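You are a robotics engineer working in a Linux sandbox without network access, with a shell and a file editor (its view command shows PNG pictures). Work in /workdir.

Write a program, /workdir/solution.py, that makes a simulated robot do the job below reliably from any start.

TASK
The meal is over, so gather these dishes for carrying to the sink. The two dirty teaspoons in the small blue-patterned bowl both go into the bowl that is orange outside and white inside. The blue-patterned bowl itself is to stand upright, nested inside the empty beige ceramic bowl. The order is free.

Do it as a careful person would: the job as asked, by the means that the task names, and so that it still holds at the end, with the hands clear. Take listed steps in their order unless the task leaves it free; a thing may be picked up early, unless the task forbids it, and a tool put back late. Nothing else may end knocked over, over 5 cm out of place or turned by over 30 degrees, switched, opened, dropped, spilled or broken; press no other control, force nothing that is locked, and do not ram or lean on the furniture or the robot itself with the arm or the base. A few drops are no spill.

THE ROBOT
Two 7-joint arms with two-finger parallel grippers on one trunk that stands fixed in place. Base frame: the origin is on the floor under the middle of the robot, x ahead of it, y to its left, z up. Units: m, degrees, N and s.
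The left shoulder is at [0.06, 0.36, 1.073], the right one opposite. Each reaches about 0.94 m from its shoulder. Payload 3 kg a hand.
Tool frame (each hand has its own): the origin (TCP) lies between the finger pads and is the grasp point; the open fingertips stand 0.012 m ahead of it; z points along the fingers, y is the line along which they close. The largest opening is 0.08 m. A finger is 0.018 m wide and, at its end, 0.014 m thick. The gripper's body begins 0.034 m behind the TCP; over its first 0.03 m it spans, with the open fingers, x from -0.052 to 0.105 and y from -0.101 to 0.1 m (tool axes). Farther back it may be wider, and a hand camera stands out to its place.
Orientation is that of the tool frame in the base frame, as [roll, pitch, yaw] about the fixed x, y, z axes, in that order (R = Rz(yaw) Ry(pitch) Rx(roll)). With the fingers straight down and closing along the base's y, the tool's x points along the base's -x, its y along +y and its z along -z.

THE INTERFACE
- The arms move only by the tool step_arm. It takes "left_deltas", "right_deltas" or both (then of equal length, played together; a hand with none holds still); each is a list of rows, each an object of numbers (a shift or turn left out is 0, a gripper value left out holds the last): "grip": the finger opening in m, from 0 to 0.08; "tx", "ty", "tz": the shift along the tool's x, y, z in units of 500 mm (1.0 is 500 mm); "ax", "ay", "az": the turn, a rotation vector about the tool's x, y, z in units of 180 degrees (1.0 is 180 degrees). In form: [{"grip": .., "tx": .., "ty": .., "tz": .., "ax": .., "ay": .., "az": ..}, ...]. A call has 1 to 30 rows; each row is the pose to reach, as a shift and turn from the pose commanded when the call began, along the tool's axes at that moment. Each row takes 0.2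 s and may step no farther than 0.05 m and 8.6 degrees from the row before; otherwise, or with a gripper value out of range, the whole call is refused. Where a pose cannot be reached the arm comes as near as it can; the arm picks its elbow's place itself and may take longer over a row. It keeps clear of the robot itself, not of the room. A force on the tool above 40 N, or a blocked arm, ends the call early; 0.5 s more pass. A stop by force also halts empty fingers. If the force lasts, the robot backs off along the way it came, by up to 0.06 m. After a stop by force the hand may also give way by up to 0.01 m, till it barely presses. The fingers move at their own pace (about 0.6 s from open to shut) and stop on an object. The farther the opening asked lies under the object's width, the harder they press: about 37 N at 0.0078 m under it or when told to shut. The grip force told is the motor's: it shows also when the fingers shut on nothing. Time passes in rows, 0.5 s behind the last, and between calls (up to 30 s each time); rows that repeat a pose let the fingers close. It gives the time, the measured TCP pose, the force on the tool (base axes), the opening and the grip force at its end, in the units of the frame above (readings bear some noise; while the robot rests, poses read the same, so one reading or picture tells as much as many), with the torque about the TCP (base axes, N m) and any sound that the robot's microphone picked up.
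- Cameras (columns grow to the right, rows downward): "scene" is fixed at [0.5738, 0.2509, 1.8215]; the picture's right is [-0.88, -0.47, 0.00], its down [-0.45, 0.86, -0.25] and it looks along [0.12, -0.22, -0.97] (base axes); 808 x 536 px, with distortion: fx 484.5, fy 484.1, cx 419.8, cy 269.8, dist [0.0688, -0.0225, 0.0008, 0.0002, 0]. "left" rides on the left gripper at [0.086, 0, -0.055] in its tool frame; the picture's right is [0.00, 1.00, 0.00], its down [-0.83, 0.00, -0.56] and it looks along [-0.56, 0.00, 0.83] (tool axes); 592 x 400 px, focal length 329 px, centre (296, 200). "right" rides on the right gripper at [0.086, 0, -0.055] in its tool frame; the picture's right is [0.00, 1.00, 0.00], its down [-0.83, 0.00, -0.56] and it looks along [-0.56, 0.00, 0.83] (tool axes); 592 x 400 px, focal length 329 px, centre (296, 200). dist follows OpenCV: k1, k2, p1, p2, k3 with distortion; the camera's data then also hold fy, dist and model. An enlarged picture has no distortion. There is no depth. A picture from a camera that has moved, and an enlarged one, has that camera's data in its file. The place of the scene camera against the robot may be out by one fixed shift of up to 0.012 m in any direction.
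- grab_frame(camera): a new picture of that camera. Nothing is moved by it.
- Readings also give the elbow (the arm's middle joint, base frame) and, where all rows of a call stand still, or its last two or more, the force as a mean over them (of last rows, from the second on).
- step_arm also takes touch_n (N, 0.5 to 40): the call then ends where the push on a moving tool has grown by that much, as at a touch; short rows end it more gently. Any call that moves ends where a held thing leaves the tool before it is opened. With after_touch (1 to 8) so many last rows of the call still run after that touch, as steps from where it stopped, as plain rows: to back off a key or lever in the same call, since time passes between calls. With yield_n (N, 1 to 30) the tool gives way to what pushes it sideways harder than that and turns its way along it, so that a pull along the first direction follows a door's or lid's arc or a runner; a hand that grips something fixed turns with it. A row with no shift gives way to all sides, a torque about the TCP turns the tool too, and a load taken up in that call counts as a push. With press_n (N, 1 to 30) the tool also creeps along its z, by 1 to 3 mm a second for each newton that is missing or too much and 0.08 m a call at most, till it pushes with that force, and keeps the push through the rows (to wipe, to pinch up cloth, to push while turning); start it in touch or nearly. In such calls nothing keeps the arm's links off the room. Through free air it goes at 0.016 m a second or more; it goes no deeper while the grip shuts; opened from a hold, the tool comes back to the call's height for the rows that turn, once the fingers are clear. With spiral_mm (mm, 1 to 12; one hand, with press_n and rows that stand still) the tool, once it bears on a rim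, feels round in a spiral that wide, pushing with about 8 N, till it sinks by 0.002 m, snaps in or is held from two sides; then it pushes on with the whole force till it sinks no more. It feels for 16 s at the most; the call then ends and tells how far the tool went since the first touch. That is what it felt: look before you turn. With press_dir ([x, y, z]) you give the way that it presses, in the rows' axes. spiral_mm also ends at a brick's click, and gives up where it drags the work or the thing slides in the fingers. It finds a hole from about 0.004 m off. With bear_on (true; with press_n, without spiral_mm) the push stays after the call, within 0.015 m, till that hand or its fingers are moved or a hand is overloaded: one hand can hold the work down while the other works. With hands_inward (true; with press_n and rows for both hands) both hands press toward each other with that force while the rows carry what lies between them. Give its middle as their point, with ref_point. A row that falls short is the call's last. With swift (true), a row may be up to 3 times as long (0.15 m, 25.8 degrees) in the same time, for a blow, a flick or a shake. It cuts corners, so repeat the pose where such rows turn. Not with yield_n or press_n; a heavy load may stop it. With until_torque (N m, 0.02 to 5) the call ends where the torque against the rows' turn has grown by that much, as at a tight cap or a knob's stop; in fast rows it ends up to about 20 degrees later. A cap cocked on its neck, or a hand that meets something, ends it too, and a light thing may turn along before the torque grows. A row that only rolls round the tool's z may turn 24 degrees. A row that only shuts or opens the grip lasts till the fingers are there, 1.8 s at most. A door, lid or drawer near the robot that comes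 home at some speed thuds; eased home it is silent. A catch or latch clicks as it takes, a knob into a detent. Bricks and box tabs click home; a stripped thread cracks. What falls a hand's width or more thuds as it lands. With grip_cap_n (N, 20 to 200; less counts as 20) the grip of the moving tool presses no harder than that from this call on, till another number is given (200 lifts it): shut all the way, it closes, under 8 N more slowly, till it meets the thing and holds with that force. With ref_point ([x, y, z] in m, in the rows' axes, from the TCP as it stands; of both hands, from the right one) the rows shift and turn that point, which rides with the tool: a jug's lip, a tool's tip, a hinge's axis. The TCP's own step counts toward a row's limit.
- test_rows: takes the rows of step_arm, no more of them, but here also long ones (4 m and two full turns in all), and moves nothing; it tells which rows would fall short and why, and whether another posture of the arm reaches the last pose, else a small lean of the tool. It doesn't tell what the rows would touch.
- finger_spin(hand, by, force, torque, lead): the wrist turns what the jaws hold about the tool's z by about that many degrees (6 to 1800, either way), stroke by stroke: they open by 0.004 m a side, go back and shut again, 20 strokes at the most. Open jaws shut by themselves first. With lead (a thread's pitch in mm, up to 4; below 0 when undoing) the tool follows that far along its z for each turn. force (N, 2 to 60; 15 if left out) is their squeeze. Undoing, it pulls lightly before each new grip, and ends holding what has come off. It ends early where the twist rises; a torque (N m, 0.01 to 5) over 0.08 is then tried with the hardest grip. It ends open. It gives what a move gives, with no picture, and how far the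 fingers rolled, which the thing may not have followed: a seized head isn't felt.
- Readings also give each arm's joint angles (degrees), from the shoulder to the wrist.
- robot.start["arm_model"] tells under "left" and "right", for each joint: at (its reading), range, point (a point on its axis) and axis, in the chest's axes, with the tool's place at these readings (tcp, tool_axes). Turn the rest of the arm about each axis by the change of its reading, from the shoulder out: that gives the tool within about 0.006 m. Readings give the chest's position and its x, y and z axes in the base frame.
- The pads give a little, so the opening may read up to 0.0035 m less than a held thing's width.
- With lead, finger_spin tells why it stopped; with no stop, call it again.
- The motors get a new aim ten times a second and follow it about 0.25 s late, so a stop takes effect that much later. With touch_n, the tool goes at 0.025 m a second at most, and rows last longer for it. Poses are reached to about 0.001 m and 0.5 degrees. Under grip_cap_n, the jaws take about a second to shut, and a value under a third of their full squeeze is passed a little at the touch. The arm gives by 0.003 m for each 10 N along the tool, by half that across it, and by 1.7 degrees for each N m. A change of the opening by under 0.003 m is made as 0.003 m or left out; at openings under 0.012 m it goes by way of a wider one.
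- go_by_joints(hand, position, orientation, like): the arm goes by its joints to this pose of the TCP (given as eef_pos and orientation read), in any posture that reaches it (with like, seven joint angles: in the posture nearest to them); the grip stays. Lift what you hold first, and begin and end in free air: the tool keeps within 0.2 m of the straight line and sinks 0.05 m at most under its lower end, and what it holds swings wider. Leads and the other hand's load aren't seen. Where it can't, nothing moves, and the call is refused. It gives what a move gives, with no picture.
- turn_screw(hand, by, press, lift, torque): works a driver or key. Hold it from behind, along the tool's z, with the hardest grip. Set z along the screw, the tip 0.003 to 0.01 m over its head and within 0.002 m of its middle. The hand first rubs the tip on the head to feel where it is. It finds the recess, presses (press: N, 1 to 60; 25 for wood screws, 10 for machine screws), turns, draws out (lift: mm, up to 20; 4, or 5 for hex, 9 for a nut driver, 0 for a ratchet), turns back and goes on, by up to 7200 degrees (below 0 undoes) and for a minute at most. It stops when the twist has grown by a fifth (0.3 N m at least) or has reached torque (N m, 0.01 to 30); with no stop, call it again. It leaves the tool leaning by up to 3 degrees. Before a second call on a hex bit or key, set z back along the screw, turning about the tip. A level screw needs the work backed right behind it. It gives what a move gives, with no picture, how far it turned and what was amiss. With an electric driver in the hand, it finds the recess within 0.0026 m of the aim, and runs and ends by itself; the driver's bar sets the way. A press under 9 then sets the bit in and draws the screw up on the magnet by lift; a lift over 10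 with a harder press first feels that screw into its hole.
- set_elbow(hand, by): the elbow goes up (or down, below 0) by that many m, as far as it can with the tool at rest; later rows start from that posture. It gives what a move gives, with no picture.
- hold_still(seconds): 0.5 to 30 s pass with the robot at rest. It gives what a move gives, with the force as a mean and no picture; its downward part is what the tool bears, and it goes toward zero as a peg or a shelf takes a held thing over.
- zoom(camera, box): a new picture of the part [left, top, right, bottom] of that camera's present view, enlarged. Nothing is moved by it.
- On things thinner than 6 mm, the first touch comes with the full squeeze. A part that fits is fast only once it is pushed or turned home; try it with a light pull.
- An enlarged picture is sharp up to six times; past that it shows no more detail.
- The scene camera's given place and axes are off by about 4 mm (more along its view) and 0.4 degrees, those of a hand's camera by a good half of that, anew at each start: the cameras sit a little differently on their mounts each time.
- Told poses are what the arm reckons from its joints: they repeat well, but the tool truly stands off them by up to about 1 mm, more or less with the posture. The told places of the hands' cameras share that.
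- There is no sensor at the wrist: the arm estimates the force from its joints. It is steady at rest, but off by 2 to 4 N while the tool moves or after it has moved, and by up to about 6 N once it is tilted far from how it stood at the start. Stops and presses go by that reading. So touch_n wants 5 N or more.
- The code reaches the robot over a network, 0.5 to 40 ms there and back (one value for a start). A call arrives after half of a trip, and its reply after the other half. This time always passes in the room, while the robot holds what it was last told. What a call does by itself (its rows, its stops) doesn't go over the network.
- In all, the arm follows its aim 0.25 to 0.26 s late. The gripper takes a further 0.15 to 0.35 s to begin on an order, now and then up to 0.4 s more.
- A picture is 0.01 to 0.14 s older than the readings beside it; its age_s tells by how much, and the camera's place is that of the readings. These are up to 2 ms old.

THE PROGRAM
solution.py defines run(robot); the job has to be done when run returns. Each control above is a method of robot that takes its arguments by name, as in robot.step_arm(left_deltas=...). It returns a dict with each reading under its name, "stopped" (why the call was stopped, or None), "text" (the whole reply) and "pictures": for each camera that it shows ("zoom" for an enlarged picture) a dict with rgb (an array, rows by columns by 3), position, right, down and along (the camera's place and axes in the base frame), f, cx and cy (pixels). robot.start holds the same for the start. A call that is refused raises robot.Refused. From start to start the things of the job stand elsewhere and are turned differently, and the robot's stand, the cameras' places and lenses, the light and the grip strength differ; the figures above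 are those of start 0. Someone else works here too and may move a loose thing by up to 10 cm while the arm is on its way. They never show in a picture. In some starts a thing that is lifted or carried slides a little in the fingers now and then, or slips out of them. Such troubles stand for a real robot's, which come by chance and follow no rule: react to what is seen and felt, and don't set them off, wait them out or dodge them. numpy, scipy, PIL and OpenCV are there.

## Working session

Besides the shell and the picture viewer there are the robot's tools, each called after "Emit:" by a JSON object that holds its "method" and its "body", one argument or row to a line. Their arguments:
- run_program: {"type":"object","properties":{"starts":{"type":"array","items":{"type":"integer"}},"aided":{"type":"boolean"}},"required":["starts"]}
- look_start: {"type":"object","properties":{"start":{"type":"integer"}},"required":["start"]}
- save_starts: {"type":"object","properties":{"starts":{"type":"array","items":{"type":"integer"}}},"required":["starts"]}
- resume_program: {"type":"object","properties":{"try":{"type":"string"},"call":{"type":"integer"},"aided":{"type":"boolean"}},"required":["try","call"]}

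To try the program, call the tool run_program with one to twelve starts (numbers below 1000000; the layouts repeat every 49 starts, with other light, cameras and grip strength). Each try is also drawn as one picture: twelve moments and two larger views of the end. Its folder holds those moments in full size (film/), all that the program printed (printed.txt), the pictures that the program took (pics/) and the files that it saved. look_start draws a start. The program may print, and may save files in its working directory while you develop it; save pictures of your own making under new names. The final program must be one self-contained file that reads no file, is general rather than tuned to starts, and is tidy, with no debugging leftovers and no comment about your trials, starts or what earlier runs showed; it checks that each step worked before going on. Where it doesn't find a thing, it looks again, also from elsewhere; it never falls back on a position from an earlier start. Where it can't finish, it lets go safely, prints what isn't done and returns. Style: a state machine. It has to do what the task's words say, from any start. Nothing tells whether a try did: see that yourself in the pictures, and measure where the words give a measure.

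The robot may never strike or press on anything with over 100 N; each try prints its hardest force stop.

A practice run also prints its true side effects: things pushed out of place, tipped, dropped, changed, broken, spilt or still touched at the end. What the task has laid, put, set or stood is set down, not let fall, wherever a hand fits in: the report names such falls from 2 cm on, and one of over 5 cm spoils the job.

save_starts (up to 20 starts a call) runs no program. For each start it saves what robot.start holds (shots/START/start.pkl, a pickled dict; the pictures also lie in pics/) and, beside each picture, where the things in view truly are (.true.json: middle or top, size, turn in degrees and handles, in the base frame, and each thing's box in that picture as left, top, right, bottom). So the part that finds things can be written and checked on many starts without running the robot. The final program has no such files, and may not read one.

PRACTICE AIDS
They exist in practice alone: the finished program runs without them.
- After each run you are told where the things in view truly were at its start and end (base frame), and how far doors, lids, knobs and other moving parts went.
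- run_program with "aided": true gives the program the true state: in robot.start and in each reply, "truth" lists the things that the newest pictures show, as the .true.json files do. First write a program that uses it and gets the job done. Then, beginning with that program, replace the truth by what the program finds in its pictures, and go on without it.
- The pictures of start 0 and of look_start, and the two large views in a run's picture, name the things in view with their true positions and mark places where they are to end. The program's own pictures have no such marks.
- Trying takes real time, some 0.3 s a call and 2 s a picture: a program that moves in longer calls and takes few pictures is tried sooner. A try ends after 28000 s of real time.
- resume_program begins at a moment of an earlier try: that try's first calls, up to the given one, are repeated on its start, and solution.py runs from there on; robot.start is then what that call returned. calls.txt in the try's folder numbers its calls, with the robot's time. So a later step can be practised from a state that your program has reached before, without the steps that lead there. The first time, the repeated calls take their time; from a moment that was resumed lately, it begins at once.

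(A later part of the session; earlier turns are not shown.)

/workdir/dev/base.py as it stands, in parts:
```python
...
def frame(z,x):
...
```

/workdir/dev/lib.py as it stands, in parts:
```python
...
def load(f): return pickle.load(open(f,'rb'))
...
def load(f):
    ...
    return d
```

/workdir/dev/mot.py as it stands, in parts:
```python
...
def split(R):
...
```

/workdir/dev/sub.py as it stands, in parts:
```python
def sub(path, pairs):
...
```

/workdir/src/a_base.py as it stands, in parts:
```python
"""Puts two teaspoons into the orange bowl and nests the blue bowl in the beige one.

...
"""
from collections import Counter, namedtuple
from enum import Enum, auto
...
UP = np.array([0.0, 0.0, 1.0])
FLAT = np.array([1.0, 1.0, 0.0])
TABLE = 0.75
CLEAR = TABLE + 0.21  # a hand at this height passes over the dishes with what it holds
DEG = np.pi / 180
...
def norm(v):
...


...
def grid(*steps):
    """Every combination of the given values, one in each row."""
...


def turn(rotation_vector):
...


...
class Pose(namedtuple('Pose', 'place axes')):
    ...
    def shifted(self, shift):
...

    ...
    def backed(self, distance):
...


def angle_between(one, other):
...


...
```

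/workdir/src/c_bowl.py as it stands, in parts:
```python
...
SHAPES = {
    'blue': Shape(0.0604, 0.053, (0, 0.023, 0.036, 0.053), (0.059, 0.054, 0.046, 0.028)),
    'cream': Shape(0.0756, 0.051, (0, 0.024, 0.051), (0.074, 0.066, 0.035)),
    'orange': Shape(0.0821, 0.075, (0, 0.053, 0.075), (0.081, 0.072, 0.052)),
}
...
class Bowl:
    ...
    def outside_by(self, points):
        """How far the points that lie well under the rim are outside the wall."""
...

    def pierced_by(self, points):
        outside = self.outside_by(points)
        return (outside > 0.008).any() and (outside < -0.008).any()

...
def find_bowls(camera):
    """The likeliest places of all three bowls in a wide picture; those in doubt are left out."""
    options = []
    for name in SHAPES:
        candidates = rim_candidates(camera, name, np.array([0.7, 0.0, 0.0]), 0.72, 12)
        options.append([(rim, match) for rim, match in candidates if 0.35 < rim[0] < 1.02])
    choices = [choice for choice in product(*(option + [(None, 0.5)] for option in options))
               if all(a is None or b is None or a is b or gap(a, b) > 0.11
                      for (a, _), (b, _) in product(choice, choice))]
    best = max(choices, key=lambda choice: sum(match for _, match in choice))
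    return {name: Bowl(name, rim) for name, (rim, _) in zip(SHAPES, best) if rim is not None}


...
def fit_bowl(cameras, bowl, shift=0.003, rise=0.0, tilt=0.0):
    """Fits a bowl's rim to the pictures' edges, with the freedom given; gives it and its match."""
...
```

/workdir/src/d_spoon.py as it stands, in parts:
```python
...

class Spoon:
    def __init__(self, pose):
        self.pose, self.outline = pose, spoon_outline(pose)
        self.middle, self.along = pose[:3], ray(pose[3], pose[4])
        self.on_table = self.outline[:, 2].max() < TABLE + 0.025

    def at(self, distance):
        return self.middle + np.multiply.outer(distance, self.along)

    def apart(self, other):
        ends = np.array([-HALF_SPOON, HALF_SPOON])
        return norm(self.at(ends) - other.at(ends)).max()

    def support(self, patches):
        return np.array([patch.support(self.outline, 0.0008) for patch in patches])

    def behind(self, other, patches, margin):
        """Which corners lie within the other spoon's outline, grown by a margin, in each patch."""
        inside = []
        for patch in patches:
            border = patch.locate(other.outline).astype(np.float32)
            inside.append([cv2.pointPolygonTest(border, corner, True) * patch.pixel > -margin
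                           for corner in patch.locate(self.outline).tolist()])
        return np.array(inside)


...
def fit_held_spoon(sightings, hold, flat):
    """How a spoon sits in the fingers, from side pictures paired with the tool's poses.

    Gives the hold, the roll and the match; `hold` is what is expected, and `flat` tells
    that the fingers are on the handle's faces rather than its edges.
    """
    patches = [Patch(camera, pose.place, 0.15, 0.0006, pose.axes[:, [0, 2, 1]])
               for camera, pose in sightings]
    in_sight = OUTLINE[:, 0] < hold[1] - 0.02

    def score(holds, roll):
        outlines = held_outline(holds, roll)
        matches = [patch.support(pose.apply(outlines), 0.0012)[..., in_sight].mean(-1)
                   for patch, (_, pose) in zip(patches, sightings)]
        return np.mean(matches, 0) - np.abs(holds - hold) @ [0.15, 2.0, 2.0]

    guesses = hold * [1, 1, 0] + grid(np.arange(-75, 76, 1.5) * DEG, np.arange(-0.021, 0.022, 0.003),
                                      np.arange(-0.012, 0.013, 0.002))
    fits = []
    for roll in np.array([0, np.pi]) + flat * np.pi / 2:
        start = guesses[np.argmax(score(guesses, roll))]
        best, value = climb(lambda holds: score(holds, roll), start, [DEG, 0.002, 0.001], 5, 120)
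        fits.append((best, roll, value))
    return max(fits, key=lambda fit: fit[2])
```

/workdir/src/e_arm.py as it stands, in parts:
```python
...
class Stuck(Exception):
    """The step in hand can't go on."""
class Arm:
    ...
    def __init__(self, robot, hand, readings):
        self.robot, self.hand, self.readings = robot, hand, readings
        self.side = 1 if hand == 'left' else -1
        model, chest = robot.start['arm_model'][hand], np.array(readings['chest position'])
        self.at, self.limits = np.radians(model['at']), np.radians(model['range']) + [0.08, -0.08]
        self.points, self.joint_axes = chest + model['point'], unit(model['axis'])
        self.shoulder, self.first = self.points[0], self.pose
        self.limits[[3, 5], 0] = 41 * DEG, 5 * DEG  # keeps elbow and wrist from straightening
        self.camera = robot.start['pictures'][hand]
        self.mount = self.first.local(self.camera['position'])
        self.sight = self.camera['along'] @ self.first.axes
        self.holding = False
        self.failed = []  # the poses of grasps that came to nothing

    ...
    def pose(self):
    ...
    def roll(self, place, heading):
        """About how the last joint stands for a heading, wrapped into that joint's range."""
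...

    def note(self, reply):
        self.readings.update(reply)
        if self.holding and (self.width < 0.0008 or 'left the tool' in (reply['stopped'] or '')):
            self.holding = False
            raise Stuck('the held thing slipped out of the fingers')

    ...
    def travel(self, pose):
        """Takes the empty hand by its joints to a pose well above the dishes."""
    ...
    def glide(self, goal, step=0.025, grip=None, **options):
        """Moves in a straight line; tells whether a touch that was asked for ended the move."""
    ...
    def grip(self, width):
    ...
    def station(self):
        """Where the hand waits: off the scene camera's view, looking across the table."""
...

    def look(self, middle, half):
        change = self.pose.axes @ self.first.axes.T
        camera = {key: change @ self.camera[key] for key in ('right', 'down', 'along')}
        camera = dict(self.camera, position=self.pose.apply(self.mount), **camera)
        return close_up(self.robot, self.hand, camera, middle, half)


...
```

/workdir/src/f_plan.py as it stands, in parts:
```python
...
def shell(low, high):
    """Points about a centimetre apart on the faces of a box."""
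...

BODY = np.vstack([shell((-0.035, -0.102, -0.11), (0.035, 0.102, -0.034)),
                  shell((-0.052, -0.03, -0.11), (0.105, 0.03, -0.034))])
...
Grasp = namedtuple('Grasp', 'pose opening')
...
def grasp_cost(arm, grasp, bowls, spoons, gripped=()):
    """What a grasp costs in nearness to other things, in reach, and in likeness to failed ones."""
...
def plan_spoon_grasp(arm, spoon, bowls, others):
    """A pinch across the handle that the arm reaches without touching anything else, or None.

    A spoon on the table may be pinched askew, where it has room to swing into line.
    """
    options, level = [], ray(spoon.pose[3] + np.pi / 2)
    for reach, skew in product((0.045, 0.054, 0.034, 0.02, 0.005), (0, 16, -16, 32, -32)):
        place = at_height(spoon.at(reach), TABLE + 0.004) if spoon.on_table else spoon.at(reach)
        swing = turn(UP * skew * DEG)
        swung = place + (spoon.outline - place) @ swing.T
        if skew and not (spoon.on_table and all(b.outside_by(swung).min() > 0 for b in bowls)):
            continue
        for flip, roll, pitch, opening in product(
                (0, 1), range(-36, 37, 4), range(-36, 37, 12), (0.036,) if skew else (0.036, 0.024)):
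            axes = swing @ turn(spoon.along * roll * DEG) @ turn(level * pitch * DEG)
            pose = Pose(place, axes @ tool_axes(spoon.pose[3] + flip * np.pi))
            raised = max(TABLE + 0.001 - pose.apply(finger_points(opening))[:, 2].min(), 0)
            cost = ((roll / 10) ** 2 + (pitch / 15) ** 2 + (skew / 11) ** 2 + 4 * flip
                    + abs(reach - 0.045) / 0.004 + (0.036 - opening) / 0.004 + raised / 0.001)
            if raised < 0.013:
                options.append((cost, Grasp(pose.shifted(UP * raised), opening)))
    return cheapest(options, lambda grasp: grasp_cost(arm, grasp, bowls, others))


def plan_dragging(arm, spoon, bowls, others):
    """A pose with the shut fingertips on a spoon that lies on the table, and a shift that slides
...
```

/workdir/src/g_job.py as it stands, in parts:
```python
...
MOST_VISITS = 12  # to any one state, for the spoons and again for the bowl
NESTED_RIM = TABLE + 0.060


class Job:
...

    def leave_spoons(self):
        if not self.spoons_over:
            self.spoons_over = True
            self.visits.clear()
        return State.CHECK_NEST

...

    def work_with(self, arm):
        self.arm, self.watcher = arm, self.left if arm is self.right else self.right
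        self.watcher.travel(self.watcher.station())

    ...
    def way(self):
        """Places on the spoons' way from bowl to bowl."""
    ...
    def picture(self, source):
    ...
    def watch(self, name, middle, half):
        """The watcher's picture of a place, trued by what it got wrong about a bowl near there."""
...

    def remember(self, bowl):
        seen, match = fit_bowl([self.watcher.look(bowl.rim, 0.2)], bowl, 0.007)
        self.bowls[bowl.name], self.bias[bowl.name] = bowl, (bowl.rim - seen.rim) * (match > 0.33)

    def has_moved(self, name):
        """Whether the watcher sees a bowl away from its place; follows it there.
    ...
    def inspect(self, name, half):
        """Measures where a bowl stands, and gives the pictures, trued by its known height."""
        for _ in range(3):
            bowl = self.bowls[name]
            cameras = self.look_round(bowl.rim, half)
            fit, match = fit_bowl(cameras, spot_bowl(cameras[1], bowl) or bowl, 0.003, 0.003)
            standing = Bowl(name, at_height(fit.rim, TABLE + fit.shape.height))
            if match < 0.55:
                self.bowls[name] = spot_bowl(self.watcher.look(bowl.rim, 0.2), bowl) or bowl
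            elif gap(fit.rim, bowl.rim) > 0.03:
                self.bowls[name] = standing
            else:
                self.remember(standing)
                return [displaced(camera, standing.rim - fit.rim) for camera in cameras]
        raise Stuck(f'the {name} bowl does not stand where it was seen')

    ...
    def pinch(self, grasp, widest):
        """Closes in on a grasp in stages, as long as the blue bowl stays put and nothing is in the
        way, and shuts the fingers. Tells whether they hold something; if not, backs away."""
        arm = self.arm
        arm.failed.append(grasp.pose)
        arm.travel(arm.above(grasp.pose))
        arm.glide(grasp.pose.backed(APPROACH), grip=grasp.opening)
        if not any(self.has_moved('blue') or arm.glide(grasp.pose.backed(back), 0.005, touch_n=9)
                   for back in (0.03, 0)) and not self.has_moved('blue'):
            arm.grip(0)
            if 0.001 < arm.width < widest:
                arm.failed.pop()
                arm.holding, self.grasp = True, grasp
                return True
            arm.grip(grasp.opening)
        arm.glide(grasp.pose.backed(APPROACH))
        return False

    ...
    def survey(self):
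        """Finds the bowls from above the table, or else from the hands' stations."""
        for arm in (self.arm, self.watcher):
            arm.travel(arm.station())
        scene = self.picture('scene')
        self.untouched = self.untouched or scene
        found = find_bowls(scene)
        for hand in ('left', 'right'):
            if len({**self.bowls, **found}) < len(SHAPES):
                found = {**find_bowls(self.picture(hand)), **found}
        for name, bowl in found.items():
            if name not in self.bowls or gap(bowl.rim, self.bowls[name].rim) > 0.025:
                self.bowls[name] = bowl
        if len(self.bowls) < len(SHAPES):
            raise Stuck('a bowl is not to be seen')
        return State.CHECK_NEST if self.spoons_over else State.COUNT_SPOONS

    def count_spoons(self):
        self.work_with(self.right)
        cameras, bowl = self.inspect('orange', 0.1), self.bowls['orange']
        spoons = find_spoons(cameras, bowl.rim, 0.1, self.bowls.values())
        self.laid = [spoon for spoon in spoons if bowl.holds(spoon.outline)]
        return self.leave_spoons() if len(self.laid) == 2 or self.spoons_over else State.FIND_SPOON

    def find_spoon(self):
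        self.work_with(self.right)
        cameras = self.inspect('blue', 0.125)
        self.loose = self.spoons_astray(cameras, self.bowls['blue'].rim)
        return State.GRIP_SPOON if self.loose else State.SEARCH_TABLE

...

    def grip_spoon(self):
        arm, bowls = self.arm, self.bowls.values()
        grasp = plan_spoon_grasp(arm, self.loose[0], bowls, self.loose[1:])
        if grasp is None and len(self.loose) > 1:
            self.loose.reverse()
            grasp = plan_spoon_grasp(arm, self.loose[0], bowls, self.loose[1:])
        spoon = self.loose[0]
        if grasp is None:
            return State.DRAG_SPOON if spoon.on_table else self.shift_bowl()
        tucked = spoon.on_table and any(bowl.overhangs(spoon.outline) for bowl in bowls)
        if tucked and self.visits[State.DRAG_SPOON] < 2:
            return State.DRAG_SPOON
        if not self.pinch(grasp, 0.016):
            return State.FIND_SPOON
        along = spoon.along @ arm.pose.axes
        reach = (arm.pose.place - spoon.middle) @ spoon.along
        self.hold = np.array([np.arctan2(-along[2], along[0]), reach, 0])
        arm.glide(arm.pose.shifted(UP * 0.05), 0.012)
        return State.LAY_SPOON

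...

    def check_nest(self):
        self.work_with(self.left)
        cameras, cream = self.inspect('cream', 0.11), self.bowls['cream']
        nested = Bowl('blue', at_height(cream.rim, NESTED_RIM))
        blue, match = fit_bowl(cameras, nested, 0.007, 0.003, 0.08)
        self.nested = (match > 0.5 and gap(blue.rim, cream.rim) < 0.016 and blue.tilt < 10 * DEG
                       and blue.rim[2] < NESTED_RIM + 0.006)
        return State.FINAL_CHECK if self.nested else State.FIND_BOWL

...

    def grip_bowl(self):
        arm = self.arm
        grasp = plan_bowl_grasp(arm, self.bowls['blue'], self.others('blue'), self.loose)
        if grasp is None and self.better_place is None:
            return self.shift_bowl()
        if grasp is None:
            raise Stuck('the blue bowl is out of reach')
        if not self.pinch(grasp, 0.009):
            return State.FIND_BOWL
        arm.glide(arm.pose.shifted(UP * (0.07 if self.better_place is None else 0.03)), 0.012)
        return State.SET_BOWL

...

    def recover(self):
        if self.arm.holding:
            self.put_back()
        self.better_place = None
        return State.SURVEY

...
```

Emit:
{"method": "run_program", "body": {
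  "starts": [49,50,51,52,53,54,55,56,57,58,59,60],
  "aided": true
}}

```text
start 49: the program ran to its end; ended at 175 s after 131 calls; force stops 0; side effects: none; picture: runs/016_start49/film.png
truly, at the start (base frame, m): dirty teaspoon middle [0.816, -0.042, 0.79], turned -64.0 degrees; orange bowl middle [0.654, -0.293, 0.788], turned 95.0 degrees; dirty teaspoon middle [0.785, -0.041, 0.79], turned -104.0 degrees; blue pattern bowl middle [0.8, -0.01, 0.776], turned -90.0 degrees; cream bowl middle [0.72, 0.338, 0.776], turned -45.0 degrees
truly, at the end (base frame, m): dirty teaspoon middle [0.633, -0.283, 0.792], turned -158.0 degrees; orange bowl middle [0.654, -0.293, 0.788], turned 95.0 degrees; dirty teaspoon middle [0.646, -0.314, 0.792], turned -160.0 degrees; blue pattern bowl middle [0.721, 0.331, 0.783], turned -120.0 degrees; cream bowl middle [0.72, 0.339, 0.776], turned -45.0 degrees
Done: both teaspoons are in the orange bowl and the blue bowl is nested.
real 271 robot 174.9 pics 59

start 50: the program ran to its end; ended at 173 s after 131 calls; force stops 0; side effects: none; picture: runs/016_start50/film.png
truly, at the start (base frame, m): dirty teaspoon middle [0.816, -0.092, 0.79], turned -64.0 degrees; orange bowl middle [0.746, -0.27, 0.788], turned -174.0 degrees; dirty teaspoon middle [0.785, -0.091, 0.79], turned -104.0 degrees; blue pattern bowl middle [0.8, -0.06, 0.776], turned -90.0 degrees; cream bowl middle [0.633, 0.215, 0.776], turned 10.0 degrees
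truly, at the end (base frame, m): dirty teaspoon middle [0.737, -0.291, 0.792], turned -165.0 degrees; orange bowl middle [0.746, -0.27, 0.788], turned -174.0 degrees; dirty teaspoon middle [0.725, -0.267, 0.792], turned -147.0 degrees; blue pattern bowl middle [0.633, 0.214, 0.783], turned -143.0 degrees; cream bowl middle [0.633, 0.218, 0.776], turned 10.0 degrees
Done: both teaspoons are in the orange bowl and the blue bowl is nested.
real 279 robot 172.5 pics 59

start 51: the program ran to its end; ended at 177 s after 131 calls; force stops 0; side effects: none; picture: runs/016_start51/film.png
truly, at the start (base frame, m): dirty teaspoon middle [0.866, -0.042, 0.79], turned -64.0 degrees; orange bowl middle [0.771, -0.305, 0.788], turned 11.0 degrees; dirty teaspoon middle [0.835, -0.041, 0.79], turned -104.0 degrees; blue pattern bowl middle [0.85, -0.01, 0.776], turned -90.0 degrees; cream bowl middle [0.7, 0.255, 0.776], turned 88.0 degrees
truly, at the end (base frame, m): dirty teaspoon middle [0.761, -0.323, 0.797], turned -142.0 degrees; orange bowl middle [0.77, -0.305, 0.788], turned 10.0 degrees; dirty teaspoon middle [0.745, -0.299, 0.792], turned -148.0 degrees; blue pattern bowl middle [0.701, 0.256, 0.783], turned -130.0 degrees; cream bowl middle [0.698, 0.26, 0.776], turned 87.0 degrees
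Done: both teaspoons are in the orange bowl and the blue bowl is nested.
real 278 robot 176.7 pics 59

start 52: the program ran to its end; ended at 165 s after 131 calls; force stops 0; side effects: none; picture: runs/016_start52/film.png
truly, at the start (base frame, m): dirty teaspoon middle [0.766, -0.142, 0.79], turned -64.0 degrees; orange bowl middle [0.657, -0.423, 0.788], turned 51.0 degrees; dirty teaspoon middle [0.735, -0.141, 0.79], turned -104.0 degrees; blue pattern bowl middle [0.75, -0.11, 0.776], turned -90.0 degrees; cream bowl middle [0.695, 0.067, 0.776], turned -33.0 degrees; dish rag middle [0.919, 0.214, 0.753], its own corners [[0.82, 0.32, 0.754], [0.902, 0.072, 0.754], [1.012, 0.109, 0.755], [0.934, 0.354, 0.753]], 99% lying open
truly, at the end (base frame, m): dirty teaspoon middle [0.632, -0.418, 0.792], turned -142.0 degrees; orange bowl middle [0.657, -0.423, 0.788], turned 51.0 degrees; dirty teaspoon middle [0.65, -0.438, 0.786], turned -165.0 degrees; blue pattern bowl middle [0.694, 0.069, 0.783], turned -46.0 degrees; cream bowl middle [0.691, 0.065, 0.776], turned -33.0 degrees
Done: both teaspoons are in the orange bowl and the blue bowl is nested.
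real 261 robot 164.5 pics 59

start 53: the program ran to its end; ended at 204 s after 158 calls; force stops 0; side effects: none; picture: runs/016_start53/film.png
truly, at the start (base frame, m): dirty teaspoon middle [0.766, -0.142, 0.79], turned -64.0 degrees; orange bowl middle [0.615, -0.374, 0.788], turned 99.0 degrees; dirty teaspoon middle [0.735, -0.141, 0.79], turned -104.0 degrees; blue pattern bowl middle [0.75, -0.11, 0.776], turned -90.0 degrees; cream bowl middle [0.652, 0.202, 0.776], turned -52.0 degrees; dish rag middle [0.919, 0.214, 0.753], its own corners [[0.82, 0.32, 0.754], [0.902, 0.072, 0.754], [1.012, 0.109, 0.755], [0.934, 0.354, 0.753]], 99% lying open
truly, at the end (base frame, m): dirty teaspoon middle [0.603, -0.392, 0.792], turned -165.0 degrees; orange bowl middle [0.615, -0.374, 0.788], turned 99.0 degrees; dirty teaspoon middle [0.634, -0.387, 0.792], turned -86.0 degrees; blue pattern bowl middle [0.649, 0.204, 0.783], turned -131.0 degrees; cream bowl middle [0.649, 0.208, 0.776], turned -52.0 degrees
In LAY_SPOON, the held thing slipped out of the fingers.
Done: both teaspoons are in the orange bowl and the blue bowl is nested.
real 299 robot 203.8 pics 71

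start 54: the program ran to its end; ended at 175 s after 131 calls; force stops 0; side effects: none; picture: runs/016_start54/film.png
truly, at the start (base frame, m): dirty teaspoon middle [0.816, -0.092, 0.79], turned -64.0 degrees; orange bowl middle [0.662, -0.42, 0.788], turned 174.0 degrees; dirty teaspoon middle [0.785, -0.091, 0.79], turned -104.0 degrees; blue pattern bowl middle [0.8, -0.06, 0.776], turned -90.0 degrees; cream bowl middle [0.678, 0.241, 0.776], turned -12.0 degrees
truly, at the end (base frame, m): dirty teaspoon middle [0.653, -0.44, 0.792], turned -163.0 degrees; orange bowl middle [0.662, -0.42, 0.788], turned 174.0 degrees; dirty teaspoon middle [0.642, -0.41, 0.792], turned -160.0 degrees; blue pattern bowl middle [0.674, 0.241, 0.783], turned -131.0 degrees; cream bowl middle [0.677, 0.247, 0.776], turned -10.0 degrees
Done: both teaspoons are in the orange bowl and the blue bowl is nested.
real 265 robot 174.9 pics 59

start 55: the program ran to its end; ended at 169 s after 132 calls; force stops 0; side effects: none; picture: runs/016_start55/film.png
truly, at the start (base frame, m): dirty teaspoon middle [0.766, -0.092, 0.79], turned -64.0 degrees; orange bowl middle [0.712, -0.392, 0.788], turned -105.0 degrees; dirty teaspoon middle [0.735, -0.091, 0.79], turned -104.0 degrees; blue pattern bowl middle [0.75, -0.06, 0.776], turned -90.0 degrees; cream bowl middle [0.59, 0.326, 0.776], turned -23.0 degrees
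truly, at the end (base frame, m): dirty teaspoon middle [0.691, -0.382, 0.792], turned -157.0 degrees; orange bowl middle [0.712, -0.392, 0.788], turned -105.0 degrees; dirty teaspoon middle [0.706, -0.411, 0.791], turned -157.0 degrees; blue pattern bowl middle [0.588, 0.321, 0.783], turned -133.0 degrees; cream bowl middle [0.59, 0.328, 0.776], turned -22.0 degrees
Done: both teaspoons are in the orange bowl and the blue bowl is nested.
real 256 robot 168.5 pics 59

start 56: the program ran to its end; ended at 174 s after 131 calls; force stops 0; side effects: none; picture: runs/016_start56/film.png
truly, at the start (base frame, m): dirty teaspoon middle [0.816, -0.142, 0.79], turned -64.0 degrees; orange bowl middle [0.696, -0.429, 0.788], turned -161.0 degrees; dirty teaspoon middle [0.785, -0.141, 0.79], turned -104.0 degrees; blue pattern bowl middle [0.8, -0.11, 0.776], turned -90.0 degrees; cream bowl middle [0.629, 0.124, 0.776], turned -150.0 degrees
truly, at the end (base frame, m): dirty teaspoon middle [0.673, -0.434, 0.792], turned -121.0 degrees; orange bowl middle [0.696, -0.429, 0.788], turned -161.0 degrees; dirty teaspoon middle [0.692, -0.452, 0.792], turned -139.0 degrees; blue pattern bowl middle [0.63, 0.125, 0.783], turned -141.0 degrees; cream bowl middle [0.631, 0.129, 0.776], turned -147.0 degrees
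Done: both teaspoons are in the orange bowl and the blue bowl is nested.
real 278 robot 173.5 pics 59

start 57: the program ran to its end; ended at 254 s after 183 calls; force stops 0; side effects: none; picture: runs/016_start57/film.png
truly, at the start (base frame, m): dirty teaspoon middle [0.866, -0.092, 0.79], turned -64.0 degrees; orange bowl middle [0.768, -0.358, 0.788], turned -40.0 degrees; dirty teaspoon middle [0.835, -0.091, 0.79], turned -104.0 degrees; blue pattern bowl middle [0.85, -0.06, 0.776], turned -90.0 degrees; cream bowl middle [0.799, 0.326, 0.776], turned 59.0 degrees
truly, at the end (base frame, m): dirty teaspoon middle [0.745, -0.358, 0.79], turned -119.0 degrees; orange bowl middle [0.768, -0.358, 0.788], turned -40.0 degrees; dirty teaspoon middle [0.763, -0.371, 0.786], turned -153.0 degrees; blue pattern bowl middle [0.802, 0.324, 0.783], turned -102.0 degrees; cream bowl middle [0.797, 0.328, 0.776], turned 59.0 degrees
In GRIP_SPOON, the held thing slipped out of the fingers.
In GRIP_SPOON, the held thing slipped out of the fingers.
Done: both teaspoons are in the orange bowl and the blue bowl is nested.
real 377 robot 253.8 pics 83

start 58: the program ran to its end; ended at 172 s after 131 calls; force stops 0; side effects: none; picture: runs/016_start58/film.png
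truly, at the start (base frame, m): dirty teaspoon middle [0.766, -0.092, 0.79], turned -64.0 degrees; orange bowl middle [0.637, -0.419, 0.788], turned -9.0 degrees; dirty teaspoon middle [0.735, -0.091, 0.79], turned -104.0 degrees; blue pattern bowl middle [0.75, -0.06, 0.776], turned -90.0 degrees; cream bowl middle [0.695, 0.295, 0.776], turned 26.0 degrees
truly, at the end (base frame, m): dirty teaspoon middle [0.627, -0.439, 0.792], turned -165.0 degrees; orange bowl middle [0.637, -0.419, 0.788], turned -9.0 degrees; dirty teaspoon middle [0.616, -0.407, 0.792], turned -163.0 degrees; blue pattern bowl middle [0.696, 0.296, 0.783], turned -121.0 degrees; cream bowl middle [0.694, 0.3, 0.776], turned 27.0 degrees
Done: both teaspoons are in the orange bowl and the blue bowl is nested.
real 270 robot 172.1 pics 59

start 59: the program ran to its end; ended at 180 s after 135 calls; force stops 0; side effects: none; picture: runs/016_start59/film.png
truly, at the start (base frame, m): dirty teaspoon middle [0.766, -0.092, 0.79], turned -64.0 degrees; orange bowl middle [0.667, -0.303, 0.788], turned -37.0 degrees; dirty teaspoon middle [0.735, -0.091, 0.79], turned -104.0 degrees; blue pattern bowl middle [0.75, -0.06, 0.776], turned -90.0 degrees; cream bowl middle [0.584, 0.227, 0.776], turned 165.0 degrees; rice crumb middle [0.812, -0.226, 0.753], turned -90.0 degrees
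truly, at the end (base frame, m): dirty teaspoon middle [0.671, -0.286, 0.787], turned 128.0 degrees; orange bowl middle [0.667, -0.303, 0.788], turned -37.0 degrees; dirty teaspoon middle [0.654, -0.322, 0.793], turned -155.0 degrees; blue pattern bowl middle [0.585, 0.226, 0.783], turned -141.0 degrees; cream bowl middle [0.584, 0.231, 0.776], turned 166.0 degrees
In LAY_SPOON, the held thing slipped out of the fingers.
Done: both teaspoons are in the orange bowl and the blue bowl is nested.
real 293 robot 179.6 pics 61

start 60: the program ran to its end; ended at 250 s after 183 calls; force stops 0; side effects: none; picture: runs/016_start60/film.png
truly, at the start (base frame, m): dirty teaspoon middle [0.866, -0.142, 0.79], turned -64.0 degrees; orange bowl middle [0.711, -0.415, 0.788], turned 84.0 degrees; dirty teaspoon middle [0.835, -0.141, 0.79], turned -104.0 degrees; blue pattern bowl middle [0.85, -0.11, 0.776], turned -90.0 degrees; cream bowl middle [0.718, 0.06, 0.776], turned 87.0 degrees
truly, at the end (base frame, m): dirty teaspoon middle [0.69, -0.401, 0.795], turned -147.0 degrees; orange bowl middle [0.711, -0.415, 0.788], turned 84.0 degrees; dirty teaspoon middle [0.706, -0.432, 0.787], turned -160.0 degrees; blue pattern bowl middle [0.72, 0.067, 0.783], turned -54.0 degrees; cream bowl middle [0.716, 0.06, 0.776], turned 87.0 degrees
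In GRIP_SPOON, the held thing slipped out of the fingers.
In GRIP_SPOON, the held thing slipped out of the fingers.
Done: both teaspoons are in the orange bowl and the blue bowl is nested.
real 374 robot 250.2 pics 83
```

```bash
cd /workdir; for s in 53 57 59 60; do echo == $s; grep -B7 "slipped" runs/016_start$s/log.txt | grep -v has_moved | cut -c1-250; done
```

```text
== 53
  c23 step right t31.9 [0.7239, -0.178, 0.809] [14, 44, 2, 93, -2, 43, -58] F [0.2, -0.3, 0.6] w 0.0364  
  c25 step right t33.2 [0.7238, -0.178, 0.809] [14, 44, 2, 93, -2, 43, -58] F [0.2, -0.3, 0.6] w 0.0109  
  c26 step right t34.7 [0.7238, -0.178, 0.8593] [13, 39, 2, 94, -2, 48, -58] F [0.1, -0.4, 1.0] w 0.0111  
STATE LAY_SPOON
  c27 step right t35.8 [0.7113, -0.1813, 0.9224] [13, 31, 3, 97, -2, 52, -58] F [0.4, -1.0, 0.2] w 0.0 stopped in row 4 (right hand): the held thing left the tool; the commanded pose is now the 
In LAY_SPOON, the held thing slipped out of the fingers.
== 57
  c21 step right t33.3 [0.8235, -0.1341, 0.8391] [16, 67, 1, 46, -1, 67, -58] F [0.9, 1.0, 0.7] w 0.0362  
  c23 step right t35.2 [0.8236, -0.1341, 0.809] [16, 70, 1, 46, -1, 65, -58] F [0.0, 1.2, 0.1] w 0.0362  
  c25 step right t36.4 [0.8236, -0.1341, 0.8092] [16, 70, 1, 46, -1, 65, -58] F [0.0, 1.2, 0.3] w 0.0113  
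  c26 step right t38.1 [0.8231, -0.1342, 0.8598] [16, 64, 1, 48, -1, 68, -58] F [0.0, 0.8, -1.0] w 0.0 stopped in row 5 (right hand): the held thing left the tool; the commanded pose is now the 
In GRIP_SPOON, the held thing slipped out of the fingers.
--
  c47 step right t71.8 [0.8265, -0.1418, 0.8431] [16, 67, 0, 46, 0, 68, -70] F [0.8, -0.5, 1.5] w 0.036  
  c49 step right t73.7 [0.8258, -0.1413, 0.8139] [16, 70, 0, 44, 0, 66, -69] F [-0.6, 0.7, 0.2] w 0.036  
  c51 step right t75.1 [0.8257, -0.1414, 0.8135] [16, 70, 0, 45, 0, 66, -69] F [-0.1, 0.3, 0.1] w 0.011  
  c52 step right t76.8 [0.8253, -0.1416, 0.8635] [16, 64, 1, 47, -1, 69, -69] F [0.3, 0.5, -1.0] w 0.0 stopped in row 5 (right hand): the held thing left the tool; the commanded pose is now the 
In GRIP_SPOON, the held thing slipped out of the fingers.
== 59
  c60 step right t83.5 [0.7839, -0.1279, 0.8142] [16, 57, 2, 69, -2, 54, -97] F [0.6, 0.1, 0.7] w 0.036  
  c62 step right t84.8 [0.7842, -0.1286, 0.8138] [16, 57, 2, 68, -2, 54, -98] F [0.2, 0.3, 0.4] w 0.0112  
  c63 step right t86.3 [0.7839, -0.1294, 0.8646] [16, 52, 2, 69, -2, 58, -98] F [0.4, 0.7, -0.3] w 0.0112  
STATE LAY_SPOON
  c64 step right t87.6 [0.7645, -0.1354, 0.9591] [15, 41, 3, 75, -2, 64, -97] F [2.0, 0.6, 1.8] w 0.0112  
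  c65 step right t89.3 [0.6987, -0.22, 0.9722] [18, 24, -7, 101, 3, 55, -63] F [-0.3, 0.1, 1.6] w 0.0 stopped in row 7 (right hand): the held thing left the tool; the commanded pose is now the 
In LAY_SPOON, the held thing slipped out of the fingers.
== 60
  c21 step right t32.5 [0.8254, -0.1849, 0.8381] [12, 62, 1, 55, -1, 63, -62] F [1.0, -2.5, 1.3] w 0.0364  
  c23 step right t34.5 [0.8262, -0.1846, 0.8078] [12, 66, 1, 53, -1, 62, -62] F [2.5, -0.6, 0.1] w 0.0364  
  c25 step right t35.8 [0.8263, -0.1845, 0.8078] [12, 66, 1, 53, -1, 62, -62] F [2.0, -0.3, 0.0] w 0.0112  
  c26 step right t37.6 [0.8262, -0.1845, 0.8575] [12, 61, 1, 54, -1, 65, -62] F [1.1, -3.2, -1.3] w 0.0 stopped in row 5 (right hand): the held thing left the tool; the commanded pose is now the 
In GRIP_SPOON, the held thing slipped out of the fingers.
--
  c47 step right t70.2 [0.829, -0.1927, 0.8391] [12, 63, 0, 54, 0, 64, -74] F [2.7, -2.1, 0.7] w 0.036  
  c49 step right t72.0 [0.8288, -0.1928, 0.8124] [12, 66, 0, 53, 0, 62, -74] F [2.3, -2.9, 2.1] w 0.036  
  c51 step right t73.3 [0.8288, -0.1929, 0.811] [12, 66, 0, 53, 0, 62, -74] F [2.2, -3.0, 3.3] w 0.0112  
  c52 step right t75.0 [0.8287, -0.1931, 0.8617] [12, 61, 0, 54, 0, 65, -74] F [1.9, -1.0, 0.3] w 0.0 stopped in row 5 (right hand): the held thing left the tool; the commanded pose is now the 
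In GRIP_SPOON, the held thing slipped out of the fingers.
```

```bash
cd /workdir && cat > /tmp/q.py <<'E'
import glob,re
for f in sorted(glob.glob('runs/0[01]*/log.txt')):
    L=open(f).read().split('\n'); out=[]; t0=None
    for i,l in enumerate(L):
        m=re.search(r'step (right|left) t([\d.]+) \[([^\]]+)\] \[([^\]]+)\].* w ([\d.]+)',l)
        if not m: continue
        t=float(m[2]); p=[float(x) for x in m[3].split(',')]; w=float(m[5]); el=m[4].split(',')[3]
        if 'has_moved blue no' in L[i-1] and w<0.016 and w>0.001: t0=t;p0=p; out.append(f'{m[1][0]}{p[0]:.2f}/{el.strip()}')
        if 'left the tool' in l and t0: out[-1]+=f' SLIP(dt {t-t0:.1f} dz {(p[2]-p0[2])*1000:.0f})'
    if out: print(f.split('/')[1],' | '.join(out))
E
python3 /tmp/q.py
```

```text
010_start12 r0.77/73 | r0.83/48 SLIP(dt 1.7 dz 50) | r0.83/52 SLIP(dt 1.8 dz 50) | r0.83/47 | l0.75/71
010_start14 r0.78/57 | r0.84/48 | l0.75/83
010_start20 r0.83/52 | r0.89/48 SLIP(dt 2.0 dz 57) | r0.89/44 | l0.82/45
010_start22 r0.73/89 | r0.78/68 | l0.70/88
010_start5 r0.78/72 SLIP(dt 1.6 dz 50) | r0.78/72 | r0.83/44 SLIP(dt 1.6 dz 50) | r0.83/45 | l0.75/74
010_start8 r0.83/51 | r0.89/46 | l0.80/49
011_start0 r0.77/64 | r0.83/46 | r0.68/97
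011_start1 r0.78/72 | r0.77/75 | r0.84/47 | r0.81/56 | r0.74/90
011_start23 r0.83/47 | r0.80/66 | r0.77/63
011_start24 r0.77/77 | r0.83/45 | r0.69/105 | r0.71/102
011_start29 r0.82/52 | r0.89/46 | r0.82/50 | r0.79/64 SLIP(dt 2.9 dz 144) | r0.72/91
011_start3 r0.72/93 | r0.78/74 | r0.68/86
011_start4 r0.72/94 | r0.78/74 | r0.61/118 | r0.58/126
011_start6 r0.72/86 | r0.78/68 | r0.66/102 | r0.64/85
012_start0 r0.77/64 | r0.83/45
012_start1 r0.78/72 | r0.84/44 | r0.76/77 | r0.74/90 | r0.58/123
012_start17 r0.83/41 | r0.80/58 | r0.89/45 | r0.83/47 SLIP(dt 8.4 dz 145)
012_start18 r0.78/71 | r0.84/42 | r0.63/114 | r0.62/116
012_start23 r0.83/47 | r0.89/48 | r0.86/52 | r0.84/45
012_start29 r0.83/51 | r0.89/46 | r0.81/56 | r0.78/64
014_start11 l0.80/46
014_start17 l0.80/49
014_start20 l0.80/47
014_start23 r0.80/66 | l0.84/43
015_start13 r0.77/77 | r0.83/47 | l0.75/61 | l0.68/103
015_start15 r0.72/89 SLIP(dt 3.1 dz 150) | r0.78/68 | r0.53/132 | l0.70/89
015_start19 r0.73/83 | r0.79/58 | l0.71/94 | l0.63/104
015_start2 r0.82/48 | r0.88/49 | l0.80/65 | l0.72/60
015_start21 r0.72/86 | r0.79/68 | l0.70/88
015_start3 r0.72/94 | r0.78/73 | l0.70/77 | l0.68/87 | l0.68/87
015_start7 r0.77/71 | r0.84/45 | l0.75/60 | l0.66/90
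015_start9 r0.72/88 | r0.78/68 | l0.70/89
016_start49 r0.77/65 | r0.83/47 | l0.75/82
016_start50 r0.78/71 | r0.84/48 | l0.75/74
016_start51 r0.83/47 | r0.88/48 | l0.80/61
016_start52 r0.72/94 | r0.78/74 | l0.70/77
016_start53 r0.72/93 SLIP(dt 2.6 dz 113) | r0.78/69 | r0.72/94 | l0.71/78
016_start54 r0.77/72 | r0.83/44 | l0.75/73
016_start55 r0.72/89 | r0.78/68 | l0.70/89
016_start56 r0.77/77 | r0.83/45 | l0.75/60
016_start57 r0.82/46 SLIP(dt 1.7 dz 51) | r0.83/45 SLIP(dt 1.7 dz 50) | r0.83/51 | r0.89/45 | l0.80/47
016_start58 r0.72/89 | r0.78/68 | l0.70/88
016_start59 r0.72/89 | r0.78/68 SLIP(dt 4.5 dz 158) | l0.75/80
016_start60 r0.83/53 SLIP(dt 1.8 dz 50) | r0.83/53 SLIP(dt 1.7 dz 51) | r0.83/54 | r0.90/47 | l0.80/45
```

```bash
cd /workdir && cp -r src src_v016 && python3 -m pyflakes --version 2>&1 | head -1; awk 'length>100 {print FILENAME":"FNR": "$0}' src/*.py; cat src/*.py > /tmp/all.py; python3 - <<'E'
import ast,re
s=open('/tmp/all.py').read(); t=ast.parse(s)
names=[n.name for n in ast.walk(t) if isinstance(n,(ast.FunctionDef,ast.ClassDef))]+[x.id for n in t.body if isinstance(n,ast.Assign) for x in n.targets if isinstance(x,ast.Name)]
print([n for n in names if len(re.findall(r'\b'+n+r'\b',s))<2])
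print([a for a in set(re.findall(r'self\.(\w+)',s)) if len(re.findall(r'\.'+a+r'\b',s))<2])
E
```

```text
python3.13: No module named pyflakes
src/b_pic.py:50:         return [cv2.Sobel(self.shade, cv2.CV_32F, *order, scale=1 / 8) for order in ((1, 0), (0, 1))]
src/c_bowl.py:5: Shape = namedtuple('Shape', 'radius height depths radii')  # the wall's radii at depths under the rim
src/c_bowl.py:129:     fits = [fit_bowl(cameras, bowl, 0.003, 0.004, 0.1 / bowl.opening[2] ** 1.5) for _, bowl in guesses[:6]]
src/d_spoon.py:130:     """Edge matches of a spoon's head and handle, leaving out what other spoons hide or account for."""
src/d_spoon.py:222:     guesses = hold * [1, 1, 0] + grid(np.arange(-75, 76, 1.5) * DEG, np.arange(-0.021, 0.022, 0.003),
src/e_arm.py:87:         return norm(self.pose.place - pose.place) < near and angle_between(self.pose, pose) < 10 * near
src/e_arm.py:151:         offsets = np.array([(-0.035, 0.06, 0), (0.045, 0, 0), (-0.035, -0.06, 0)]) @ turn(-UP * bearing)
src/f_plan.py:83:                 (0, 1), range(-36, 37, 4), range(-36, 37, 12), (0.036,) if skew else (0.036, 0.024)):
src/f_plan.py:103:         if (all(bowl.outside_by(way).min() > 0.002 and not bowl.overhangs(way[-1]) for bowl in bowls)
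src/f_plan.py:124:                 cost = max(cost, grasp_cost(arm, Grasp(pose.shifted(share * shift), 0), bowls, others))
src/g_job.py:39:         self.laid, self.loose = [], []  # the spoons seen in the orange bowl, and those seen elsewhere
src/g_job.py:225:         """Looks for a stray spoon where the table has changed, then along the way it was carried."""
src/g_job.py:239:         arm, plan = self.arm, plan_dragging(self.arm, self.loose[0], self.bowls.values(), self.loose[1:])
src/g_job.py:247:         arm.glide(arm.pose.shifted(shift), 0.006, press_n=6, press_dir=(-UP @ arm.pose.axes).tolist())
['count_spoons', 'find_spoon', 'search_table', 'drag_spoon', 'grip_spoon', 'lay_spoon', 'check_nest', 'find_bowl', 'grip_bowl', 'set_bowl', 'final_check', 'recover', 'finish']
['path', 'sight', 'thin_edges', 'index', 'forward', 'see_held_bowl']
```

```bash
cd /workdir && cat > /tmp/e.py <<'E'
exec(open('dev/sub.py').read())
sub('src/a_base.py',[
(('"""Puts two','from collections'),'''"""Puts two teaspoons into the orange bowl and nests the blue bowl in the beige (cream) one.

The job is the state machine `Job` at the end of the file. The right hand moves the spoons,
the left hand moves the bowl, and the idle hand's camera watches what the other one does.
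Dishes are found by fitting their outlines to the edges in pictures from several spots.
Lengths are in m, angles in radians, and places in the robot's base frame.
"""
'''),
("TABLE = 0.75\n","TABLE = 0.75  # the height of the table's top\n"),
])
sub('src/b_pic.py',[
("        return [cv2.Sobel(self.shade, cv2.CV_32F, *order, scale=1 / 8) for order in ((1, 0), (0, 1))]",
 "        return [cv2.Sobel(self.shade, cv2.CV_32F, dx, 1 - dx, scale=1 / 8) for dx in (1, 0)]"),
])
sub('src/c_bowl.py',[
("Shape = namedtuple('Shape', 'radius height depths radii')  # the wall's radii at depths under the rim",
 "# A bowl's size, and its wall's radii at some depths under the rim.\nShape = namedtuple('Shape', 'radius height depths radii')"),
("    fits = [fit_bowl(cameras, bowl, 0.003, 0.004, 0.1 / bowl.opening[2] ** 1.5) for _, bowl in guesses[:6]]",
 "    fits = [fit_bowl(cameras, bowl, 0.003, 0.004, 0.1 / bowl.opening[2] ** 1.5)\n            for _, bowl in guesses[:6]]"),
('''    """The likeliest places of all three bowls in a wide picture; those in doubt are left out."""''',
 '''    """The likeliest places of the three bowls within reach; those in doubt are left out."""'''),
("    def pierced_by(self, points):\n","    def room_to(self, points):\n        return self.outside_by(points).min(initial=1)\n\n    def pierced_by(self, points):\n"),
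])
sub('src/d_spoon.py',[
('''"""Edge matches of a spoon's head and handle, leaving out what other spoons hide or account for."""''',
 '''"""Edge matches of a spoon's head and handle, but for what other spoons hide or account for."""'''),
(("    guesses = hold * [1, 1, 0] + grid(","    fits = []"),'''    pitches, slides = np.arange(-75, 76, 1.5) * DEG, np.arange(-0.021, 0.022, 0.003)
    guesses = hold * [1, 1, 0] + grid(pitches, slides, np.arange(-0.012, 0.013, 0.002))
'''),
("class Spoon:\n","class Spoon:\n    \"\"\"A teaspoon, given by a pose as `spoon_outline` takes it.\"\"\"\n\n"),
])
sub('src/e_arm.py',[
("        self.sight = self.camera['along'] @ self.first.axes\n",""),
("        return norm(self.pose.place - pose.place) < near and angle_between(self.pose, pose) < 10 * near",
 "        here = self.pose\n        return norm(here.place - pose.place) < near and angle_between(here, pose) < 10 * near"),
("        offsets = np.array([(-0.035, 0.06, 0), (0.045, 0, 0), (-0.035, -0.06, 0)]) @ turn(-UP * bearing)",
 "        offsets = [(-0.035, 0.06, 0), (0.045, 0, 0), (-0.035, -0.06, 0)] @ turn(-UP * bearing)"),
("    def note(self, reply):\n","    def note(self, reply):\n        \"\"\"Takes in a call's readings, and checks that a held thing is still there.\"\"\"\n"),
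("    def look(self, middle, half):\n","    def look(self, middle, half):\n        \"\"\"A close-up of a place from the hand's camera.\"\"\"\n"),
])
sub('src/f_plan.py',[
("all(b.outside_by(swung).min() > 0 for b in bowls)","all(bowl.room_to(swung) > 0 for bowl in bowls)"),
("        for flip, roll, pitch, opening in product(\n                (0, 1), range(-36, 37, 4), range(-36, 37, 12), (0.036,) if skew else (0.036, 0.024)):",
 "        for flip, roll, pitch, opening in product((0, 1), range(-36, 37, 4), range(-36, 37, 12),\n                                                  (0.036,) if skew else (0.036, 0.024)):"),
("bowl.outside_by(way).min() > 0.002","bowl.room_to(way) > 0.002"),
("                cost = max(cost, grasp_cost(arm, Grasp(pose.shifted(share * shift), 0), bowls, others))",
 "                touch = Grasp(pose.shifted(share * shift), 0)\n                cost = max(cost, grasp_cost(arm, touch, bowls, others))"),
("BODY = np.vstack([shell(","# The gripper's body, and its camera's bracket, in the tool's frame.\nBODY = np.vstack([shell("),
])
sub('src/g_job.py',[
("        self.laid, self.loose = [], []  # the spoons seen in the orange bowl, and those seen elsewhere\n",
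 "        self.doubts = 0  # how often a bowl was not where a survey had it\n        self.laid, self.loose = [], []  # the spoons seen in the orange bowl, and elsewhere\n"),
("        raise Stuck(f'the {name} bowl does not stand","        self.doubts += 1\n        raise Stuck(f'the {name} bowl does not stand"),
(('        """Finds the bowls from above the table',"        for name, bowl in found.items():"),'''        """Finds the bowls from above the table, or else, or when in doubt, from the stations."""
        for arm in (self.arm, self.watcher):
            arm.travel(arm.station())
        self.untouched = self.untouched or self.picture('scene')
        found = {}
        for source in np.roll(['scene', 'left', 'right'], self.doubts).tolist():
            found = {**find_bowls(self.picture(source)), **found}
            if len({**self.bowls, **found}) == len(SHAPES):
                break
'''),
('''"""Looks for a stray spoon where the table has changed, then along the way it was carried."""''',
 '''"""Looks for a stray spoon where the table has changed, then along the spoons' way."""'''),
("        arm, plan = self.arm, plan_dragging(self.arm, self.loose[0], self.bowls.values(), self.loose[1:])",
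 "        arm = self.arm\n        plan = plan_dragging(arm, self.loose[0], self.bowls.values(), self.loose[1:])"),
("        arm.glide(arm.pose.shifted(shift), 0.006, press_n=6, press_dir=(-UP @ arm.pose.axes).tolist())",
 "        down = (-UP @ arm.pose.axes).tolist()\n        arm.glide(arm.pose.shifted(shift), 0.006, press_n=6, press_dir=down)"),
(("        if not any(self.has_moved('blue') or arm.glide","            arm.grip(0)\n"),'''        hindered = False
        for back in (0.03, 0):
            hindered = (hindered or self.has_moved('blue')
                        or arm.glide(grasp.pose.backed(back), 0.005, touch_n=9))
        if not (hindered or self.has_moved('blue')):
'''),
("    def leave_spoons(self):\n","    def leave_spoons(self):\n        \"\"\"Goes on from the spoons to the bowl.\"\"\"\n"),
("    def work_with(self, arm):\n","    def work_with(self, arm):\n        \"\"\"Sends the other arm to its station, to watch.\"\"\"\n"),
("    def remember(self, bowl):\n","    def remember(self, bowl):\n        \"\"\"Keeps a bowl's measured place, and how far off the watcher's camera has it.\"\"\"\n"),
("    def count_spoons(self):\n","    def count_spoons(self):\n        \"\"\"Looks into the orange bowl, which also checks the spoon that was laid last.\"\"\"\n"),
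("    def find_spoon(self):\n","    def find_spoon(self):\n        \"\"\"Looks into the blue bowl and round it for the next spoon.\"\"\"\n"),
("    def grip_spoon(self):\n","    def grip_spoon(self):\n        \"\"\"Pinches a spoon by its handle and lifts it, or else makes room for that.\"\"\"\n"),
("    def check_nest(self):\n","    def check_nest(self):\n        \"\"\"Looks whether the blue bowl's rim lies level, low and centred in the beige bowl.\"\"\"\n"),
("    def grip_bowl(self):\n","    def grip_bowl(self):\n        \"\"\"Pinches the blue bowl's rim and lifts it.\"\"\"\n"),
("    def recover(self):\n","    def recover(self):\n        \"\"\"Empties the hand after a trouble, to start again from what is there now.\"\"\"\n"),
("NESTED_RIM = TABLE + 0.060\n","NESTED_RIM = TABLE + 0.060  # the blue rim's height when that bowl stands in the beige one\n"),
])
E
python3 /tmp/e.py; awk 'length>100 {print FILENAME":"FNR": "$0}' src/*.py; sh dev/build.sh; cat > /tmp/q.py <<'E'
exec(open('/workdir/dev/lib.py').read())
# find_bowls from the station cameras: full (non-zoom) watcher pictures in the logs
from collections import Counter
C=Counter()
for f in sorted(glob.glob('runs/016*/*remember.pkl')):
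    d=load(f); c=d['cam']
    C['zoom' if c['f']>400 else 'full']+=1
print(C)
E
python3 /tmp/q.py
```

```text
Counter({'zoom': 107})
```

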